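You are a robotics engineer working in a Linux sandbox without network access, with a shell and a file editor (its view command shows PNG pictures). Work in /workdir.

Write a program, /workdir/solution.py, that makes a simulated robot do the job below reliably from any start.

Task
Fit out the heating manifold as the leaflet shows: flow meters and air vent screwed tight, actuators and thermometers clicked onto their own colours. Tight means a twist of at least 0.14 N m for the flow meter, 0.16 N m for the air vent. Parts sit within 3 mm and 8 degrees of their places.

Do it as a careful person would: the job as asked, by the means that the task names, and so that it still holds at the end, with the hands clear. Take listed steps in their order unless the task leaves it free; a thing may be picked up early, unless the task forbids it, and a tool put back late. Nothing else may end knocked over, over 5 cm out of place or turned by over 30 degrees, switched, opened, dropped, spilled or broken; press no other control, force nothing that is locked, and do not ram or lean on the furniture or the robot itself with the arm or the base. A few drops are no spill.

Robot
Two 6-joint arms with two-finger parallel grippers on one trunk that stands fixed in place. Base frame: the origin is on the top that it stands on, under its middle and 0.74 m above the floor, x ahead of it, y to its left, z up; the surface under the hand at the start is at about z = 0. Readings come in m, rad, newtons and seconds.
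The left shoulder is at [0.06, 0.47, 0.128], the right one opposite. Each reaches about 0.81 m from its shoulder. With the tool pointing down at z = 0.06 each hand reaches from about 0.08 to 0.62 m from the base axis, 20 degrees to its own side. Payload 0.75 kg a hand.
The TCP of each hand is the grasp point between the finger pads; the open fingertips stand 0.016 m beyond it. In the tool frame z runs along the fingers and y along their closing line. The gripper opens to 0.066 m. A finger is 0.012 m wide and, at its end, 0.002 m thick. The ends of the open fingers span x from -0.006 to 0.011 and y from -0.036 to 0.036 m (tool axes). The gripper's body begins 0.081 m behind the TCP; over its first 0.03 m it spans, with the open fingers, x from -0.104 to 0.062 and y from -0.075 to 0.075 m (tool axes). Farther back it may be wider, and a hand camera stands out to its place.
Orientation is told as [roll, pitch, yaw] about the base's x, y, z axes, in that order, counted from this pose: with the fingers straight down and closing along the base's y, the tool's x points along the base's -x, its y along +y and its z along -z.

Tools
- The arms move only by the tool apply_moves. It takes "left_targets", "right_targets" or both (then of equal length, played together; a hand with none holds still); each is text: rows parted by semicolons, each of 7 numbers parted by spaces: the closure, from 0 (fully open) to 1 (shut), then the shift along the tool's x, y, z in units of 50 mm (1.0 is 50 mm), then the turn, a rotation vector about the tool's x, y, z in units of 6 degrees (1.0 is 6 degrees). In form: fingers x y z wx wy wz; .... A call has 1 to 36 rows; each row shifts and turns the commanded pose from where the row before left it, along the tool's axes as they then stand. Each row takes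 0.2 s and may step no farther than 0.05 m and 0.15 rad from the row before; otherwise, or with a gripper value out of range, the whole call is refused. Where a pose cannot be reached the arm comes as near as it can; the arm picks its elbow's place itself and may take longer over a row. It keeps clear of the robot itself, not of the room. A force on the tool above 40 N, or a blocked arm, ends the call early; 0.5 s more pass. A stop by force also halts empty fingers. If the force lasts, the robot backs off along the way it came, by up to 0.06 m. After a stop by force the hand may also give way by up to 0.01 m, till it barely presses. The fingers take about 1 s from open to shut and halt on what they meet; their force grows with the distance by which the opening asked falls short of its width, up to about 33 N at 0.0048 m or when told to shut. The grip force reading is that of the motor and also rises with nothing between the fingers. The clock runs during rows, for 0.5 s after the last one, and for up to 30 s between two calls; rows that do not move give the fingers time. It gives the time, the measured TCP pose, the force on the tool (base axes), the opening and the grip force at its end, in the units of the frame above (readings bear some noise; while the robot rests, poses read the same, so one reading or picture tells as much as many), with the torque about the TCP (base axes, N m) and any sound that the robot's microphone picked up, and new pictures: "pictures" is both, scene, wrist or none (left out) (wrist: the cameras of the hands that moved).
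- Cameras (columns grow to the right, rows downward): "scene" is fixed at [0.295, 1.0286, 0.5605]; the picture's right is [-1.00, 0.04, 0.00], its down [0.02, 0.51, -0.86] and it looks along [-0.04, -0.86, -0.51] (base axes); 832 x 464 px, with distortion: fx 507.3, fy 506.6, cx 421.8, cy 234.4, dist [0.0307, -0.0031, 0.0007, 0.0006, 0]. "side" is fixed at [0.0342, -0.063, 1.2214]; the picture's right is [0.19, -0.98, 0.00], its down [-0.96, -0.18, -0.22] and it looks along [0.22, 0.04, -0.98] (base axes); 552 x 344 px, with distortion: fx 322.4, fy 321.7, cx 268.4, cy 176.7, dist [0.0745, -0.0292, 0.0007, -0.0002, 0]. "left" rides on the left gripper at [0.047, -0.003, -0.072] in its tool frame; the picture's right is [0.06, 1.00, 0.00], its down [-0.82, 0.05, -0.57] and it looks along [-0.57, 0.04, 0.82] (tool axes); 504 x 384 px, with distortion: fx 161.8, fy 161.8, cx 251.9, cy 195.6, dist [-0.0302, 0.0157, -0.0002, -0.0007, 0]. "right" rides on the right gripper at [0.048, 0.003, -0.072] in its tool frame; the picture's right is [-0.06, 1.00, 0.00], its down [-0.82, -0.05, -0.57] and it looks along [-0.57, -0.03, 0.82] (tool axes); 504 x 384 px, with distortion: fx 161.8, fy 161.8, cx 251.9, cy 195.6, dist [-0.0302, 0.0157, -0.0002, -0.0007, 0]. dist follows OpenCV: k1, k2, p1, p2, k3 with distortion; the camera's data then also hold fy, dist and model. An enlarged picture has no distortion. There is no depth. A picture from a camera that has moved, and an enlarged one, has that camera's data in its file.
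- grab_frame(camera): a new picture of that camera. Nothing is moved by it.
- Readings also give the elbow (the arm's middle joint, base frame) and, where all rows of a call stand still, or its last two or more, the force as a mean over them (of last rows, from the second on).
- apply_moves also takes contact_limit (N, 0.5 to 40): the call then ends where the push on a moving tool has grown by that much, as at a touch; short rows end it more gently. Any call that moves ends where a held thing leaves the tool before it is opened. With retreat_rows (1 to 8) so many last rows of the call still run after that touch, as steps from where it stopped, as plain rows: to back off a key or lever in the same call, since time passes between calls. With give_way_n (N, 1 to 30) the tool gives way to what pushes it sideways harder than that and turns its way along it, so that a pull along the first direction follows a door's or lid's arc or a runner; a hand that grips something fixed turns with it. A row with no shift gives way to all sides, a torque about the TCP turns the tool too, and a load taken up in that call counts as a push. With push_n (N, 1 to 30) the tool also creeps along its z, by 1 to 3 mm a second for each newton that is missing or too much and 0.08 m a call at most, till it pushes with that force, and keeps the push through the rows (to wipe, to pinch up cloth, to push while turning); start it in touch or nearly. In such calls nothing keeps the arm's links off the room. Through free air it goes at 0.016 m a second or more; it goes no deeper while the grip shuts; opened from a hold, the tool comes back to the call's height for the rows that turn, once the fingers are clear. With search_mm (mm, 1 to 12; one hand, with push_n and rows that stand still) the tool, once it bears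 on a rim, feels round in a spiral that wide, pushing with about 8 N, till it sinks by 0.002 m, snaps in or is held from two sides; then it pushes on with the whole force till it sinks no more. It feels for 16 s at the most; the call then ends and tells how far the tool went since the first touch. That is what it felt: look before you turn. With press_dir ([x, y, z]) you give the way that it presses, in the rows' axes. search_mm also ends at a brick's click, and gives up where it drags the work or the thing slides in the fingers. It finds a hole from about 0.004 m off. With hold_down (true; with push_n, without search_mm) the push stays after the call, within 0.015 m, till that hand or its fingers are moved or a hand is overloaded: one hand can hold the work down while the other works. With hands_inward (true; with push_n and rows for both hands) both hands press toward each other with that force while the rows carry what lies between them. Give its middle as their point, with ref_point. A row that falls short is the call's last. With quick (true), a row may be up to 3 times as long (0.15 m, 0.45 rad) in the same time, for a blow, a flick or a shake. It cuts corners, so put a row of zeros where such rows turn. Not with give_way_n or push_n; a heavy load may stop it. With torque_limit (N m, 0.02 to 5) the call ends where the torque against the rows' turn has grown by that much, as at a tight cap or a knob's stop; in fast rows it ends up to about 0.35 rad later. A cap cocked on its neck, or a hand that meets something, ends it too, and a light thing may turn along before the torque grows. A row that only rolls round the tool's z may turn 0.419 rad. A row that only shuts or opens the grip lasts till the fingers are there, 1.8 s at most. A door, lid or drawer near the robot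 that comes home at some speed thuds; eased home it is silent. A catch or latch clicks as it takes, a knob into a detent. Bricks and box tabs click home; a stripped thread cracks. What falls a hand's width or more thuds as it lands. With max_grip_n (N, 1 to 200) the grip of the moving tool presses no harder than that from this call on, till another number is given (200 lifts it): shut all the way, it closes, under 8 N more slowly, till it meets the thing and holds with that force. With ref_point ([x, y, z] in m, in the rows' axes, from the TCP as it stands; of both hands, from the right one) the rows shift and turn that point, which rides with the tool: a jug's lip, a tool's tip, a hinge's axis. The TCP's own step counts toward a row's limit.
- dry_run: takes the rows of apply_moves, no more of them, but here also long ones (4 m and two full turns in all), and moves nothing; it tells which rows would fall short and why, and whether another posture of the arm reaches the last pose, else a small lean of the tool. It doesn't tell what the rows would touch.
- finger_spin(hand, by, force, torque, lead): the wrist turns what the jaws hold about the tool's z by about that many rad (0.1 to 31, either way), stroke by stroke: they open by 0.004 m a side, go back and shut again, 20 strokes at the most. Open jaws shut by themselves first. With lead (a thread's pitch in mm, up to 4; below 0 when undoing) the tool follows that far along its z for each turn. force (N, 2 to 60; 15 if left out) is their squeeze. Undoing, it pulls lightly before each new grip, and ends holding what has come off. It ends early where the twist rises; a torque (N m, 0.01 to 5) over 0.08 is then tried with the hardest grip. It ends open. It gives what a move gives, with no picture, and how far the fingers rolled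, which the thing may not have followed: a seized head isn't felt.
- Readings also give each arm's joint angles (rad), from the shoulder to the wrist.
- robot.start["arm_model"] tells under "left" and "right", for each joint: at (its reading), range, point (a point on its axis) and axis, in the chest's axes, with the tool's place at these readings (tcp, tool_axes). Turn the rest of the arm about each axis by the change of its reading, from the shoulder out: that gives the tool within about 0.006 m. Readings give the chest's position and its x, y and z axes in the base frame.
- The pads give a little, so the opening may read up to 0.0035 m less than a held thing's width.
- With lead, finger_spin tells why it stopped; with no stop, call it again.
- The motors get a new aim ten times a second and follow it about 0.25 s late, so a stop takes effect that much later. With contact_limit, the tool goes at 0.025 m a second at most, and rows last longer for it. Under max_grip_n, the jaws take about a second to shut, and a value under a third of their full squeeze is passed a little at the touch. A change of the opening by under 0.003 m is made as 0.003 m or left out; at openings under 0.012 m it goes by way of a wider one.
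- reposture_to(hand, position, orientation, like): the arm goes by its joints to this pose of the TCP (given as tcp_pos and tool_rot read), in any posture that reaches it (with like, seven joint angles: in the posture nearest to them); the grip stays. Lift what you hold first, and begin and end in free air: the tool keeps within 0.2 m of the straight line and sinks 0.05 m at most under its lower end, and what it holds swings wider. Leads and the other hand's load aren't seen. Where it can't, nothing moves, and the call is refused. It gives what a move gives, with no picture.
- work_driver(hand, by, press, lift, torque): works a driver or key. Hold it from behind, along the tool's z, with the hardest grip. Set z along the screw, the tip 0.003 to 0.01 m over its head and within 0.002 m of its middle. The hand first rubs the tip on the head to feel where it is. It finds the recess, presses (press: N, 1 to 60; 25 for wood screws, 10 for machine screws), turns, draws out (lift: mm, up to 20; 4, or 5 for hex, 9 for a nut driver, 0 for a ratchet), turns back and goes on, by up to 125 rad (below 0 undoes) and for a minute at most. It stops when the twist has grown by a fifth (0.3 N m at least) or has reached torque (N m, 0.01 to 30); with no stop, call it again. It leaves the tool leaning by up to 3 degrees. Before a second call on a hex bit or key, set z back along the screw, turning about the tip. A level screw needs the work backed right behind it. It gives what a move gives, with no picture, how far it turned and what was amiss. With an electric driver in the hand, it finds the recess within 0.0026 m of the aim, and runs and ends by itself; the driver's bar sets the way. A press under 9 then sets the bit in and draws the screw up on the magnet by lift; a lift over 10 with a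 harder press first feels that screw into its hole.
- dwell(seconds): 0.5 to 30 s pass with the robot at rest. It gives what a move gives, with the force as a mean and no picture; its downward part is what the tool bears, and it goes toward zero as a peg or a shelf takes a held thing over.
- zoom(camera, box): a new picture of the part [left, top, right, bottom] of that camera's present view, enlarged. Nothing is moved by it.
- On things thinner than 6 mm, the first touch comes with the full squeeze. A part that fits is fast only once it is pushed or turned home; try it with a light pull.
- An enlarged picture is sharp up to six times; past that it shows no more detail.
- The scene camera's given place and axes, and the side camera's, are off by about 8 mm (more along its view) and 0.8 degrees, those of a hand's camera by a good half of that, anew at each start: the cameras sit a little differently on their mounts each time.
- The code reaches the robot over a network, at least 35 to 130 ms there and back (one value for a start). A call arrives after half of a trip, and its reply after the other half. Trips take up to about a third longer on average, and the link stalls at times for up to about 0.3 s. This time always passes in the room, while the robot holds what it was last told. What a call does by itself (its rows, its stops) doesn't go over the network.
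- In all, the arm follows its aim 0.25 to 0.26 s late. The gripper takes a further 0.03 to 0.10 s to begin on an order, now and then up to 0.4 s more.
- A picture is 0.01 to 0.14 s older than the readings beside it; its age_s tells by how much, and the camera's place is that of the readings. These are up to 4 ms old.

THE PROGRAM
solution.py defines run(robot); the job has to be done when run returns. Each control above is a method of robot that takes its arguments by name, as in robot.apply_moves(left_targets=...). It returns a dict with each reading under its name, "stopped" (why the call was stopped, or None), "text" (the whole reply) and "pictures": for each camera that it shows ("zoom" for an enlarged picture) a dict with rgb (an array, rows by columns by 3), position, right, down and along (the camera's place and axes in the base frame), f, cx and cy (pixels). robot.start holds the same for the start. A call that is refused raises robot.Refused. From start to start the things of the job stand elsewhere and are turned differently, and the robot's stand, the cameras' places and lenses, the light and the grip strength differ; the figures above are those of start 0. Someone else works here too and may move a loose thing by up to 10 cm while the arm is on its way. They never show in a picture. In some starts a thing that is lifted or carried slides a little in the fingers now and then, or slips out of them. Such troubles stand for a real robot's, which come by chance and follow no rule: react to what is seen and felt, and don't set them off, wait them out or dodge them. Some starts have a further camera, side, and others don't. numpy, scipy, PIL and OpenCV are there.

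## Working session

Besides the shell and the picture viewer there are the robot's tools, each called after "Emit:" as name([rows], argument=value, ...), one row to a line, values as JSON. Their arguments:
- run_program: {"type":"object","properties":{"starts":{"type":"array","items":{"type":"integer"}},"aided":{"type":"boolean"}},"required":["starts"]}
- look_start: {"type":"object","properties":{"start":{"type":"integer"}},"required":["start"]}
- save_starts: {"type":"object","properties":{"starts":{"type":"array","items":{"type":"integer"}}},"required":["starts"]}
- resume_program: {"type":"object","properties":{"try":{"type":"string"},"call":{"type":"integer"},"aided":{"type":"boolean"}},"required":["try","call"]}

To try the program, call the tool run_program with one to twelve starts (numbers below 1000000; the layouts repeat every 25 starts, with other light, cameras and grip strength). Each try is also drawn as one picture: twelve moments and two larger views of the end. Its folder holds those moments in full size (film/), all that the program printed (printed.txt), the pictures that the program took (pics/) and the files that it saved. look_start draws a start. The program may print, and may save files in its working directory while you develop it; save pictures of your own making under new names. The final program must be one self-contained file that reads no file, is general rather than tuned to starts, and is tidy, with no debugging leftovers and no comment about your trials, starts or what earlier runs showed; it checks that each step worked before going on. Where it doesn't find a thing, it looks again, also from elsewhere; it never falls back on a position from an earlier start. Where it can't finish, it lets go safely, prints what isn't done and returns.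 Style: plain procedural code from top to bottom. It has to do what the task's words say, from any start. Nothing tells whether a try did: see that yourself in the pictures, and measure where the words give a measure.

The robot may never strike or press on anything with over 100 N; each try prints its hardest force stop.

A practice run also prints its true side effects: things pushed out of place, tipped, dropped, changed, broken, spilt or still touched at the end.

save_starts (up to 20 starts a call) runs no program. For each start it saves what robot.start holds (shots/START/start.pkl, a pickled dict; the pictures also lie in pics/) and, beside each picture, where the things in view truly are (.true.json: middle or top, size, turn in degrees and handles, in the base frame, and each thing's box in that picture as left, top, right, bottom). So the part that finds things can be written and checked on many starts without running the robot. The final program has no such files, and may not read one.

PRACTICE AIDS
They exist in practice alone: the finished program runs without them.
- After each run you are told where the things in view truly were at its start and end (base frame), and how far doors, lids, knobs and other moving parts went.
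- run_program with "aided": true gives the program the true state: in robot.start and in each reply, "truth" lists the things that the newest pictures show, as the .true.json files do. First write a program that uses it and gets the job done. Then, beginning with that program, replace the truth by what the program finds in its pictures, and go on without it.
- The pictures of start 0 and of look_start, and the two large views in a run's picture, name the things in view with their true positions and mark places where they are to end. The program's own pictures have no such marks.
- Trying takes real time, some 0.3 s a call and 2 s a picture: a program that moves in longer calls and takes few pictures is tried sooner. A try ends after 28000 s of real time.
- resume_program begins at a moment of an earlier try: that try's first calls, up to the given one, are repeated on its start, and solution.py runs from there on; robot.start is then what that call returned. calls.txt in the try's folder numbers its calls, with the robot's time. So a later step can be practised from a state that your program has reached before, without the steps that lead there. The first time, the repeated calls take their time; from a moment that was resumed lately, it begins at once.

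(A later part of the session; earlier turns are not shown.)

Emit:
run_program(starts=[4,8,9,10,11,12,25,26,31])

```text
start 4: the program ran to its end; ended at 1451 s after 738 calls; force stops 0; side effects: none; picture: runs/032_start4/film.png
truly, at the start (base frame, m): locking collar middle [0.529, 0.295, 0.007], turned 127.0 degrees; locking collar middle [0.201, 0.273, 0.007], turned 148.0 degrees; locking collar middle [0.468, 0.09, 0.007], turned -70.0 degrees; locking collar middle [0.26, 0.442, 0.007], turned 0.0 degrees; valve insert middle [0.239, -0.362, 0.016], turned -115.0 degrees; valve insert middle [0.463, -0.118, 0.016], turned -110.0 degrees; valve insert middle [0.062, -0.297, 0.016], turned -131.0 degrees; valve insert middle [0.494, -0.3, 0.016], turned 172.0 degrees; yellow actuator middle [0.382, -0.392, 0.02], turned -6.0 degrees; blue actuator middle [0.416, -0.245, 0.02], turned 21.0 degrees; green actuator middle [0.468, -0.055, 0.02], turned -30.0 degrees; orange actuator middle [0.153, -0.052, 0.02], turned -164.0 degrees; flow meter middle [0.43, 0.369, 0.011], turned -30.0 degrees; flow meter middle [0.267, 0.339, 0.011], turned 14.0 degrees; flow meter middle [0.149, 0.197, 0.011], turned 119.0 degrees; flow meter middle [0.424, 0.522, 0.011], turned 105.0 degrees
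truly, at the end (base frame, m): locking collar middle [0.379, 0.084, 0.113], turned 90.0 degrees; locking collar middle [0.379, -0.026, 0.113], turned -34.0 degrees; locking collar middle [0.378, -0.081, 0.113], turned -38.0 degrees; locking collar middle [0.379, 0.03, 0.113], turned 166.0 degrees; valve insert middle [0.269, -0.025, 0.095], turned -58.0 degrees; valve insert middle [0.268, -0.08, 0.095], turned -25.0 degrees; valve insert middle [0.269, 0.085, 0.095], turned -23.0 degrees; valve insert middle [0.269, 0.03, 0.096], turned -180.0 degrees; yellow actuator middle [0.382, -0.392, 0.02], turned -6.0 degrees; blue actuator middle [0.269, 0.085, 0.108], turned 177.0 degrees; green actuator middle [0.468, -0.055, 0.02], turned -30.0 degrees; orange actuator middle [0.153, -0.052, 0.02], turned -164.0 degrees; flow meter middle [0.378, -0.081, 0.114], turned 160.0 degrees; flow meter middle [0.378, -0.026, 0.114], turned -96.0 degrees; flow meter middle [0.379, 0.084, 0.114], turned 54.0 degrees; flow meter middle [0.379, 0.029, 0.114], turned -165.0 degrees
Stopped: the green actuator could not be fitted: it does not sit fast.
Not done: green actuator, yellow actuator, orange actuator, red thermometer, blue thermometer.

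start 8: the program ran to its end; ended at 1197 s after 630 calls; force stops 0; side effects: none; picture: runs/032_start8/film.png
truly, at the start (base frame, m): locking collar middle [0.52, 0.132, 0.007], turned -25.0 degrees; locking collar middle [0.446, 0.14, 0.007], turned 23.0 degrees; locking collar middle [0.459, 0.05, 0.007], turned 166.0 degrees; locking collar middle [0.204, 0.271, 0.007], turned -111.0 degrees; valve insert middle [0.472, -0.285, 0.016], turned 87.0 degrees; valve insert middle [0.221, -0.335, 0.016], turned 154.0 degrees; valve insert middle [0.199, -0.416, 0.016], turned -42.0 degrees; valve insert middle [0.118, -0.584, 0.016], turned -126.0 degrees; yellow actuator middle [0.393, -0.546, 0.02], turned 61.0 degrees; blue actuator middle [0.359, -0.378, 0.02], turned -179.0 degrees; green actuator middle [0.174, -0.152, 0.02], turned 5.0 degrees; orange actuator middle [0.436, -0.438, 0.02], turned 30.0 degrees; flow meter middle [0.3, 0.404, 0.011], turned 48.0 degrees; flow meter middle [0.19, 0.105, 0.011], turned 14.0 degrees; flow meter middle [0.526, 0.268, 0.011], turned -107.0 degrees; flow meter middle [0.439, 0.323, 0.011], turned 35.0 degrees
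truly, at the end (base frame, m): locking collar middle [0.38, -0.126, 0.113], turned -103.0 degrees; locking collar middle [0.38, -0.071, 0.113], turned 93.0 degrees; locking collar middle [0.379, -0.181, 0.113], turned -177.0 degrees; locking collar middle [0.379, -0.015, 0.113], turned 116.0 degrees; valve insert middle [0.27, -0.015, 0.095], turned 119.0 degrees; valve insert middle [0.269, -0.071, 0.095], turned -174.0 degrees; valve insert middle [0.142, -0.347, 0.01], turned -34.0 degrees; valve insert middle [0.269, -0.125, 0.095], turned 38.0 degrees; yellow actuator middle [0.393, -0.546, 0.02], turned 61.0 degrees; blue actuator middle [0.359, -0.378, 0.02], turned -179.0 degrees; green actuator middle [0.174, -0.152, 0.02], turned 5.0 degrees; orange actuator middle [0.436, -0.438, 0.02], turned 30.0 degrees; flow meter middle [0.379, -0.016, 0.114], turned 39.0 degrees; flow meter middle [0.379, -0.181, 0.114], turned -98.0 degrees; flow meter middle [0.379, -0.126, 0.114], turned -107.0 degrees; flow meter middle [0.379, -0.071, 0.114], turned -168.0 degrees
Stopped: the valve insert could not be fitted: it does not sit fast.
Not done: valve insert, blue actuator, green actuator, yellow actuator, orange actuator, red thermometer, blue thermometer.

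start 9: the program ran to its end; ended at 1984 s after 1037 calls; force stops 0; side effects: none; picture: runs/032_start9/film.png
truly, at the start (base frame, m): locking collar middle [0.151, 0.134, 0.007], turned 35.0 degrees; locking collar middle [0.325, 0.519, 0.007], turned -78.0 degrees; locking collar middle [0.54, 0.203, 0.007], turned -162.0 degrees; locking collar middle [0.47, 0.169, 0.007], turned 106.0 degrees; valve insert middle [0.398, -0.205, 0.016], turned 164.0 degrees; valve insert middle [0.485, -0.045, 0.016], turned 47.0 degrees; valve insert middle [0.116, -0.18, 0.016], turned 156.0 degrees; valve insert middle [0.19, -0.527, 0.016], turned 131.0 degrees; yellow actuator middle [0.32, -0.562, 0.02], turned 21.0 degrees; blue actuator middle [0.2, -0.438, 0.02], turned -61.0 degrees; green actuator middle [0.432, -0.297, 0.02], turned 167.0 degrees; orange actuator middle [0.062, -0.258, 0.02], turned -59.0 degrees; flow meter middle [0.231, 0.523, 0.011], turned -9.0 degrees; flow meter middle [0.15, 0.288, 0.011], turned 155.0 degrees; flow meter middle [0.448, 0.369, 0.011], turned 144.0 degrees; flow meter middle [0.469, 0.057, 0.011], turned 109.0 degrees
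truly, at the end (base frame, m): locking collar middle [0.377, -0.026, 0.113], turned 76.0 degrees; locking collar middle [0.377, -0.08, 0.113], turned 132.0 degrees; locking collar middle [0.378, 0.029, 0.113], turned 73.0 degrees; locking collar middle [0.378, 0.085, 0.113], turned 79.0 degrees; valve insert middle [0.268, -0.08, 0.095], turned 89.0 degrees; valve insert middle [0.268, 0.03, 0.095], turned -43.0 degrees; valve insert middle [0.268, 0.085, 0.095], turned 155.0 degrees; valve insert middle [0.268, -0.025, 0.095], turned -70.0 degrees; yellow actuator middle [0.268, -0.025, 0.108], turned -92.0 degrees; blue actuator middle [0.268, 0.085, 0.108], turned -118.0 degrees; green actuator middle [0.268, 0.03, 0.108], turned -81.0 degrees; orange actuator middle [0.267, -0.08, 0.108], turned -89.0 degrees; flow meter middle [0.378, 0.084, 0.114], turned 45.0 degrees; flow meter middle [0.378, -0.026, 0.114], turned 171.0 degrees; flow meter middle [0.378, 0.029, 0.114], turned -166.0 degrees; flow meter middle [0.377, -0.081, 0.114], turned -169.0 degrees
The manifold is fitted out.

start 10: the program ran to its end; ended at 988 s after 485 calls; force stops 0; side effects: none; picture: runs/032_start10/film.png
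truly, at the start (base frame, m): locking collar middle [0.461, 0.436, 0.007], turned -121.0 degrees; locking collar middle [0.469, 0.368, 0.007], turned 77.0 degrees; locking collar middle [0.47, 0.53, 0.007], turned -7.0 degrees; locking collar middle [0.421, 0.318, 0.007], turned 11.0 degrees; valve insert middle [0.431, -0.218, 0.016], turned 78.0 degrees; valve insert middle [0.388, -0.254, 0.016], turned 14.0 degrees; valve insert middle [0.494, -0.227, 0.016], turned 65.0 degrees; valve insert middle [0.485, 0.026, 0.016], turned 50.0 degrees; yellow actuator middle [0.439, -0.397, 0.02], turned -52.0 degrees; blue actuator middle [0.484, -0.047, 0.02], turned -95.0 degrees; green actuator middle [0.175, -0.1, 0.02], turned -65.0 degrees; orange actuator middle [0.37, -0.172, 0.02], turned 15.0 degrees; flow meter middle [0.373, 0.609, 0.011], turned -66.0 degrees; flow meter middle [0.175, 0.34, 0.011], turned 84.0 degrees; flow meter middle [0.147, 0.614, 0.011], turned 139.0 degrees; flow meter middle [0.19, 0.111, 0.011], turned -52.0 degrees
truly, at the end (base frame, m): locking collar middle [0.379, 0.131, 0.113], turned -170.0 degrees; locking collar middle [0.378, 0.187, 0.113], turned -11.0 degrees; locking collar middle [0.379, 0.021, 0.113], turned 73.0 degrees; locking collar middle [0.38, 0.076, 0.113], turned -71.0 degrees; valve insert middle [0.431, -0.218, 0.016], turned 78.0 degrees; valve insert middle [0.388, -0.254, 0.016], turned 14.0 degrees; valve insert middle [0.494, -0.227, 0.016], turned 65.0 degrees; valve insert middle [0.485, 0.026, 0.016], turned 50.0 degrees; yellow actuator middle [0.439, -0.397, 0.02], turned -52.0 degrees; blue actuator middle [0.484, -0.047, 0.02], turned -95.0 degrees; green actuator middle [0.175, -0.1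, 0.02], turned -65.0 degrees; orange actuator middle [0.37, -0.172, 0.02], turned 15.0 degrees; flow meter middle [0.379, 0.131, 0.114], turned -144.0 degrees; flow meter middle [0.379, 0.076, 0.114], turned 163.0 degrees; flow meter middle [0.378, 0.186, 0.114], turned 22.0 degrees; flow meter middle [0.38, 0.021, 0.114], turned -133.0 degrees
Stopped: the air vent could not be fitted: it does not sit fast.
Not done: air vent, valve insert, valve insert, valve insert, valve insert, blue actuator, green actuator, yellow actuator, orange actuator, red thermometer, blue thermometer.

start 11: the program ran to its end; ended at 1767 s after 903 calls; force stops 0; side effects: none; picture: runs/032_start11/film.png
truly, at the start (base frame, m): locking collar middle [0.191, 0.564, 0.007], turned 103.0 degrees; locking collar middle [0.125, 0.204, 0.007], turned -167.0 degrees; locking collar middle [0.47, 0.376, 0.007], turned -61.0 degrees; locking collar middle [0.483, 0.137, 0.007], turned -62.0 degrees; valve insert middle [0.314, -0.436, 0.016], turned 178.0 degrees; valve insert middle [0.437, -0.257, 0.016], turned -12.0 degrees; valve insert middle [0.119, -0.237, 0.016], turned -84.0 degrees; valve insert middle [0.504, -0.326, 0.016], turned 57.0 degrees; yellow actuator middle [0.53, -0.208, 0.02], turned 162.0 degrees; blue actuator middle [0.21, -0.252, 0.02], turned 173.0 degrees; green actuator middle [0.394, -0.178, 0.02], turned 15.0 degrees; orange actuator middle [0.126, -0.137, 0.02], turned -17.0 degrees; flow meter middle [0.607, 0.408, 0.011], turned 17.0 degrees; flow meter middle [0.209, 0.463, 0.011], turned 144.0 degrees; flow meter middle [0.485, 0.447, 0.011], turned -166.0 degrees; flow meter middle [0.152, 0.061, 0.011], turned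 31.0 degrees
truly, at the end (base frame, m): locking collar middle [0.379, 0.02, 0.113], turned 123.0 degrees; locking collar middle [0.379, 0.185, 0.113], turned -144.0 degrees; locking collar middle [0.38, 0.13, 0.113], turned -113.0 degrees; locking collar middle [0.38, 0.075, 0.113], turned -76.0 degrees; valve insert middle [0.268, 0.02, 0.095], turned 69.0 degrees; valve insert middle [0.27, 0.13, 0.095], turned -117.0 degrees; valve insert middle [0.269, 0.185, 0.095], turned -34.0 degrees; yellow actuator middle [0.269, 0.075, 0.108], turned -73.0 degrees; blue actuator middle [0.27, 0.185, 0.108], turned -106.0 degrees; green actuator middle [0.269, 0.13, 0.108], turned -139.0 degrees; orange actuator middle [0.269, 0.02, 0.108], turned -60.0 degrees; flow meter middle [0.379, 0.13, 0.114], turned -159.0 degrees; flow meter middle [0.379, 0.02, 0.114], turned -124.0 degrees; flow meter middle [0.38, 0.185, 0.114], turned 58.0 degrees; flow meter middle [0.379, 0.075, 0.114], turned -68.0 degrees; air vent middle [0.379, -0.038, 0.113], turned 115.0 degrees
The manifold is fitted out.

start 12: the program ran to its end; ended at 1652 s after 871 calls; force stops 0; side effects: none; picture: runs/032_start12/film.png
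truly, at the start (base frame, m): locking collar middle [0.501, 0.14, 0.007], turned -175.0 degrees; locking collar middle [0.44, 0.444, 0.007], turned -85.0 degrees; locking collar middle [0.223, 0.331, 0.007], turned -89.0 degrees; locking collar middle [0.493, 0.47, 0.007], turned -107.0 degrees; valve insert middle [0.135, -0.205, 0.016], turned 0.0 degrees; valve insert middle [0.328, -0.331, 0.016], turned 19.0 degrees; valve insert middle [0.185, -0.184, 0.016], turned 85.0 degrees; valve insert middle [0.458, -0.498, 0.016], turned -59.0 degrees; yellow actuator middle [0.472, -0.226, 0.02], turned 37.0 degrees; blue actuator middle [0.38, -0.246, 0.02], turned 93.0 degrees; green actuator middle [0.461, -0.069, 0.02], turned -8.0 degrees; orange actuator middle [0.586, -0.37, 0.02], turned 145.0 degrees; flow meter middle [0.412, 0.519, 0.011], turned -127.0 degrees; flow meter middle [0.48, 0.087, 0.011], turned 66.0 degrees; flow meter middle [0.463, 0.383, 0.011], turned 115.0 degrees; flow meter middle [0.434, 0.291, 0.011], turned 116.0 degrees
truly, at the end (base frame, m): locking collar middle [0.378, -0.026, 0.113], turned 147.0 degrees; locking collar middle [0.378, 0.029, 0.113], turned 91.0 degrees; locking collar middle [0.377, -0.081, 0.113], turned 104.0 degrees; locking collar middle [0.379, 0.084, 0.113], turned -174.0 degrees; valve insert middle [0.269, 0.084, 0.095], turned 8.0 degrees; valve insert middle [0.269, 0.03, 0.095], turned -172.0 degrees; valve insert middle [0.268, -0.025, 0.095], turned 15.0 degrees; yellow actuator middle [0.268, -0.025, 0.108], turned -74.0 degrees; blue actuator middle [0.269, 0.085, 0.108], turned 79.0 degrees; green actuator middle [0.268, 0.03, 0.108], turned 45.0 degrees; orange actuator middle [0.267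, -0.08, 0.108], turned -85.0 degrees; flow meter middle [0.377, -0.081, 0.114], turned 157.0 degrees; flow meter middle [0.378, -0.026, 0.114], turned -175.0 degrees; flow meter middle [0.379, 0.084, 0.114], turned 59.0 degrees; flow meter middle [0.378, 0.029, 0.114], turned -179.0 degrees; air vent middle [0.377, -0.139, 0.113], turned 108.0 degrees
The manifold is fitted out.

start 25: the program ran to its end; ended at 1409 s after 736 calls; force stops 0; side effects: none; picture: runs/032_start25/film.png
truly, at the start (base frame, m): locking collar middle [0.122, 0.311, 0.007], turned -149.0 degrees; locking collar middle [0.475, 0.118, 0.007], turned -172.0 degrees; locking collar middle [0.494, 0.55, 0.007], turned -152.0 degrees; locking collar middle [0.22, 0.45, 0.007], turned 14.0 degrees; valve insert middle [0.135, -0.265, 0.016], turned 3.0 degrees; valve insert middle [0.497, -0.056, 0.016], turned -119.0 degrees; valve insert middle [0.194, -0.067, 0.016], turned -173.0 degrees; valve insert middle [0.432, -0.18, 0.016], turned -145.0 degrees; yellow actuator middle [0.113, -0.005, 0.02], turned 128.0 degrees; blue actuator middle [0.478, -0.117, 0.02], turned 9.0 degrees; green actuator middle [0.358, -0.339, 0.02], turned 65.0 degrees; orange actuator middle [0.567, -0.249, 0.02], turned -172.0 degrees; flow meter middle [0.589, 0.471, 0.011], turned 133.0 degrees; flow meter middle [0.517, 0.45, 0.011], turned -41.0 degrees; flow meter middle [0.453, 0.344, 0.011], turned -109.0 degrees; flow meter middle [0.453, 0.397, 0.011], turned 38.0 degrees
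truly, at the end (base frame, m): locking collar middle [0.379, 0.02, 0.113], turned 69.0 degrees; locking collar middle [0.379, 0.185, 0.113], turned 167.0 degrees; locking collar middle [0.379, 0.129, 0.113], turned 129.0 degrees; locking collar middle [0.379, 0.075, 0.113], turned -111.0 degrees; valve insert middle [0.27, 0.13, 0.095], turned -59.0 degrees; valve insert middle [0.269, 0.02, 0.095], turned -99.0 degrees; valve insert middle [0.27, 0.185, 0.095], turned 131.0 degrees; valve insert middle [0.269, 0.075, 0.096], turned -109.0 degrees; yellow actuator middle [0.269, 0.075, 0.108], turned -135.0 degrees; blue actuator middle [0.269, 0.185, 0.108], turned 83.0 degrees; green actuator middle [0.269, 0.13, 0.108], turned -102.0 degrees; orange actuator middle [0.269, 0.02, 0.108], turned -94.0 degrees; flow meter middle [0.379, 0.13, 0.114], turned -144.0 degrees; flow meter middle [0.379, 0.075, 0.114], turned -118.0 degrees; flow meter middle [0.379, 0.185, 0.114], turned -110.0 degrees; flow meter middle [0.379, 0.02, 0.114], turned -142.0 degrees
The manifold is fitted out.

start 26: the program ran to its end; ended at 1588 s after 851 calls; force stops 0; side effects: none; picture: runs/032_start26/film.png
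truly, at the start (base frame, m): locking collar middle [0.113, -0.011, 0.007], turned -47.0 degrees; locking collar middle [0.248, 0.38, 0.007], turned -59.0 degrees; locking collar middle [0.561, 0.086, 0.007], turned 111.0 degrees; locking collar middle [0.441, 0.152, 0.007], turned -56.0 degrees; valve insert middle [0.422, -0.602, 0.016], turned 123.0 degrees; valve insert middle [0.217, -0.495, 0.016], turned -175.0 degrees; valve insert middle [0.286, -0.297, 0.016], turned -100.0 degrees; valve insert middle [0.453, -0.252, 0.016], turned -148.0 degrees; yellow actuator middle [0.396, -0.401, 0.02], turned 170.0 degrees; blue actuator middle [0.167, -0.266, 0.02], turned 19.0 degrees; green actuator middle [0.257, -0.648, 0.02], turned -115.0 degrees; orange actuator middle [0.492, -0.417, 0.02], turned 144.0 degrees; flow meter middle [0.485, 0.336, 0.011], turned 106.0 degrees; flow meter middle [0.175, 0.16, 0.011], turned -128.0 degrees; flow meter middle [0.147, 0.256, 0.011], turned -151.0 degrees; flow meter middle [0.477, 0.052, 0.011], turned -36.0 degrees
truly, at the end (base frame, m): locking collar middle [0.38, -0.018, 0.113], turned -146.0 degrees; locking collar middle [0.378, -0.183, 0.113], turned -21.0 degrees; locking collar middle [0.379, -0.128, 0.113], turned 33.0 degrees; locking collar middle [0.38, -0.072, 0.113], turned 14.0 degrees; valve insert middle [0.271, -0.017, 0.095], turned -155.0 degrees; valve insert middle [0.269, -0.181, 0.095], turned -105.0 degrees; valve insert middle [0.269, -0.126, 0.095], turned 33.0 degrees; valve insert middle [0.27, -0.072, 0.095], turned -120.0 degrees; yellow actuator middle [0.269, -0.126, 0.108], turned -79.0 degrees; blue actuator middle [0.271, -0.016, 0.108], turned 174.0 degrees; green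 actuator middle [0.27, -0.071, 0.108], turned -77.0 degrees; orange actuator middle [0.268, -0.181, 0.108], turned -59.0 degrees; flow meter middle [0.381, -0.018, 0.114], turned 37.0 degrees; flow meter middle [0.38, -0.073, 0.114], turned -129.0 degrees; flow meter middle [0.379, -0.128, 0.114], turned -20.0 degrees; flow meter middle [0.378, -0.183, 0.114], turned 21.0 degrees
The manifold is fitted out.

start 31: the program ran to its end; ended at 1513 s after 770 calls; force stops 0; side effects: none; picture: runs/032_start31/film.png
truly, at the start (base frame, m): locking collar middle [0.58, 0.292, 0.007], turned -27.0 degrees; locking collar middle [0.144, 0.094, 0.007], turned 155.0 degrees; locking collar middle [0.437, -0.101, 0.007], turned 55.0 degrees; locking collar middle [0.385, 0.309, 0.007], turned -166.0 degrees; valve insert middle [0.182, -0.423, 0.016], turned -73.0 degrees; valve insert middle [0.145, -0.213, 0.016], turned -12.0 degrees; valve insert middle [0.414, -0.433, 0.016], turned -152.0 degrees; valve insert middle [0.079, -0.166, 0.016], turned -34.0 degrees; yellow actuator middle [0.102, -0.327, 0.02], turned 111.0 degrees; blue actuator middle [0.44, -0.517, 0.02], turned -57.0 degrees; green actuator middle [0.392, -0.368, 0.02], turned 102.0 degrees; orange actuator middle [0.132, -0.622, 0.02], turned 68.0 degrees; flow meter middle [0.532, 0.186, 0.011], turned 12.0 degrees; flow meter middle [0.106, 0.268, 0.011], turned 135.0 degrees; flow meter middle [0.432, 0.176, 0.011], turned 67.0 degrees; flow meter middle [0.279, 0.412, 0.011], turned 109.0 degrees
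truly, at the end (base frame, m): locking collar middle [0.329, -0.18, 0.113], turned 3.0 degrees; locking collar middle [0.329, -0.071, 0.113], turned -165.0 degrees; locking collar middle [0.329, -0.016, 0.113], turned 66.0 degrees; locking collar middle [0.329, -0.126, 0.113], turned -100.0 degrees; valve insert middle [0.219, -0.18, 0.095], turned -3.0 degrees; valve insert middle [0.219, -0.125, 0.095], turned 34.0 degrees; valve insert middle [0.22, -0.015, 0.095], turned -46.0 degrees; yellow actuator middle [0.219, -0.125, 0.108], turned -91.0 degrees; blue actuator middle [0.219, -0.015, 0.108], turned -135.0 degrees; green actuator middle [0.219, -0.07, 0.108], turned -93.0 degrees; orange actuator middle [0.219, -0.18, 0.108], turned -80.0 degrees; flow meter middle [0.329, -0.07, 0.114], turned 164.0 degrees; flow meter middle [0.329, -0.18, 0.114], turned -119.0 degrees; flow meter middle [0.329, -0.015, 0.114], turned 84.0 degrees; flow meter middle [0.329, -0.125, 0.114], turned -48.0 degrees; air vent middle [0.329, -0.238, 0.113], turned -30.0 degrees
The manifold is fitted out.
```

```bash
cd /workdir; ./sm 032; wc -l src/*.py
```

```text
032_start10 prep 220.100 acts 37 taps 8 staging 1 twists 0.26 0.35 0.31 0.27 | [485] real s 811.543 cpu 86.648
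     [421] air vent 8 : the part is not seen where it was
     [426] air vent 8 : the part is not seen where it was
     [431] air vent 8 : the part is not seen where it was
     [437] air vent 8 : the part is not seen where it was
     [442] air vent 8 : the part is not seen where it was
     [447] air vent 8 : the part is not seen where it was
     [452] air vent 8 : the part is not seen where it was
     [457] air vent 8 : the part is not seen where it was
     [463] air vent 8 : the part is not seen where it was
     [468] air vent 8 : the part is not seen where it was
     [474] air vent 8 : the part is not seen where it was
     [479] air vent 8 : the part is not seen where it was
     [205]  left hand out of reach, approached as far as the arm can: row 2 (row 2: the arm would meet the robot's body; short by 0.004
032_start11 prep 245.300 acts 38 taps 25 staging 2 twists 0.28 0.34 0.38 0.3 0.33 | [903] real s 1847.986 cpu 133.569
     [461] valve insert 4 : the part has shifted too far in the fingers
     [542] valve insert 4 : the part has shifted too far in the fingers
     [565] valve insert 4 : the part has shifted too far in the fingers
     [590] valve insert 4 : the part has shifted too far in the fingers
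     [827] orange actuator 7 : the part is not seen where it was
     [80]  right hand out of reach, approached as far as the arm can: row 21 (row 21: the arm would meet the robot's body; short by 0.0
     [81]  right hand out of reach, approached as far as the arm can: row 1 (row 1: the arm would meet the robot's body; short by 0.032
032_start12 prep 178.300 acts 40 taps 23 staging 4 twists 0.36 0.3 0.37 0.31 0.31 | [871] real s 1824.983 cpu 149.876
     [645] green actuator 5 : the part is not seen where it was
     [650] green actuator 5 : the part is not seen where it was
     [655] green actuator 5 : the part is not seen where it was
     [660] green actuator 5 : the part is not seen where it was
     [665] green actuator 5 : the part is not seen where it was
032_start25 prep 220.000 acts 28 taps 20 staging 2 twists 0.34 0.3 0.4 0.42 0.33 | [736] real s 1498.996 cpu 103.757
032_start26 prep 200.500 acts 32 taps 29 staging 3 twists 0.29 0.29 0.32 0.27 0.37 | [851] real s 1773.885 cpu 113.122
     [341] collar 1 : the part is not seen where it was
032_start31 prep 205.500 acts 33 taps 19 staging 4 twists 0.27 0.27 0.32 0.26 0.24 | [770] real s 1600.490 cpu 107.675
     [431] air vent 8 : the part has moved
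     [568]  right hand out of reach, approached as far as the arm can: row 2 (row 2: the arm would meet the robot's body; short by 0.00
     [569]  right hand out of reach, approached as far as the arm can: row 1 (row 1: the arm would meet the robot's body; short by 0.00
     [570]  right hand out of reach, approached as far as the arm can: row 1 (row 1: the arm would meet the robot's body; short by 0.00
032_start4 prep 199.300 acts 52 taps 15 staging 3 twists 0.3 0.28 0.32 0.3 0.36 | [738] real s 1375.986 cpu 141.049
     [219] flow meter 2 : the arm was stopped on its way: stopped in row 4 (left hand): the held thing left the tool; the commanded pose
     [283] flow meter 3 : no grasp brings the flow meter to its place
     [675] green actuator 5 : the part is not seen where it was
     [680] green actuator 5 : the part is not seen where it was
     [685] green actuator 5 : the part is not seen where it was
     [690] green actuator 5 : the part is not seen where it was
     [695] green actuator 5 : the part is not seen where it was
     [700] green actuator 5 : the part is not seen where it was
     [706] green actuator 5 : the part is not seen where it was
     [711] green actuator 5 : the part is not seen where it was
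     [716] green actuator 5 : the part is not seen where it was
     [721] green actuator 5 : the part is not seen where it was
     [726] green actuator 5 : the part is not seen where it was
     [732] green actuator 5 : the part is not seen where it was
     [219]  stopped in row 4 (left hand): the held thing left the tool
032_start8 prep 206.300 acts 49 taps 13 staging 1 twists 0.27 0.28 0.37 0.36 0.32 | [630] real s 1159.726 cpu 97.372
     [207] flow meter 2 : the part has shifted too far in the fingers
     [560] valve insert 6 : the part is not seen where it was
     [594] valve insert 7 : no grasp brings the valve insert to its place
     [597] valve insert 7 : no grasp brings the valve insert to its place
     [600] valve insert 7 : no grasp brings the valve insert to its place
     [603] valve insert 7 : no grasp brings the valve insert to its place
     [606] valve insert 7 : no grasp brings the valve insert to its place
     [609] valve insert 7 : no grasp brings the valve insert to its place
     [612] valve insert 7 : no grasp brings the valve insert to its place
     [615] valve insert 7 : no grasp brings the valve insert to its place
     [618] valve insert 7 : no grasp brings the valve insert to its place
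     [621] valve insert 7 : no grasp brings the valve insert to its place
     [624] valve insert 7 : no grasp brings the valve insert to its place
     [627] valve insert 7 : no grasp brings the valve insert to its place
032_start9 prep 207.400 acts 47 taps 30 staging 3 twists 0.41 0.28 0.3 0.32 0.31 | [1037] real s 2140.201 cpu 160.623
     [568] valve insert 5 : the valve insert is not seen on its port
     [598] valve insert 5 : the hand does not get to its place
     [700] valve insert 7 : the part is not seen where it was
     [705] valve insert 7 : the part is not seen where it was
     [708] valve insert 7 : the part is not seen where it was
     [750] blue actuator 4 : the arm was stopped on its way: stopped in row 23 (right hand): the arm was blocked (arm near the robot's body
     [758] blue actuator 4 : the hand does not get to its place
     [882] green actuator 5 : the part does not go in
     [750]  stopped in row 23 (right hand): the arm was blocked (arm near the robot's body)
     [752]  right hand out of reach, approached as far as the arm can: row 4 (row 4: the arm would meet the robot's body; short by 0.01
     [753]  right hand out of reach, approached as far as the arm can: row 1 (row 1: the arm would meet the robot's body; short by 0.01
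     [755]  right hand out of reach, approached as far as the arm can: row 1 (row 1: the arm would meet the robot's body; short by 0.01
     [756]  right hand out of reach, approached as far as the arm can: row 1 (row 1: the arm would meet the robot's body; short by 0.01
     [757]  right hand out of reach, approached as far as the arm can: row 1 (row 1: the arm would meet the robot's body; short by 0.00
     [758]  right hand out of reach, approached as far as the arm can: row 1 (row 1: the arm would meet the robot's body; short by 0.01
  125 src/a_head.py
  279 src/b_geom.py
  163 src/c_move.py
  246 src/d_see.py
  129 src/e_calib.py
  242 src/f_find.py
  123 src/g_plan.py
  176 src/h_handle.py
  240 src/i_mount.py
  167 src/j_job.py
 1890 total
```

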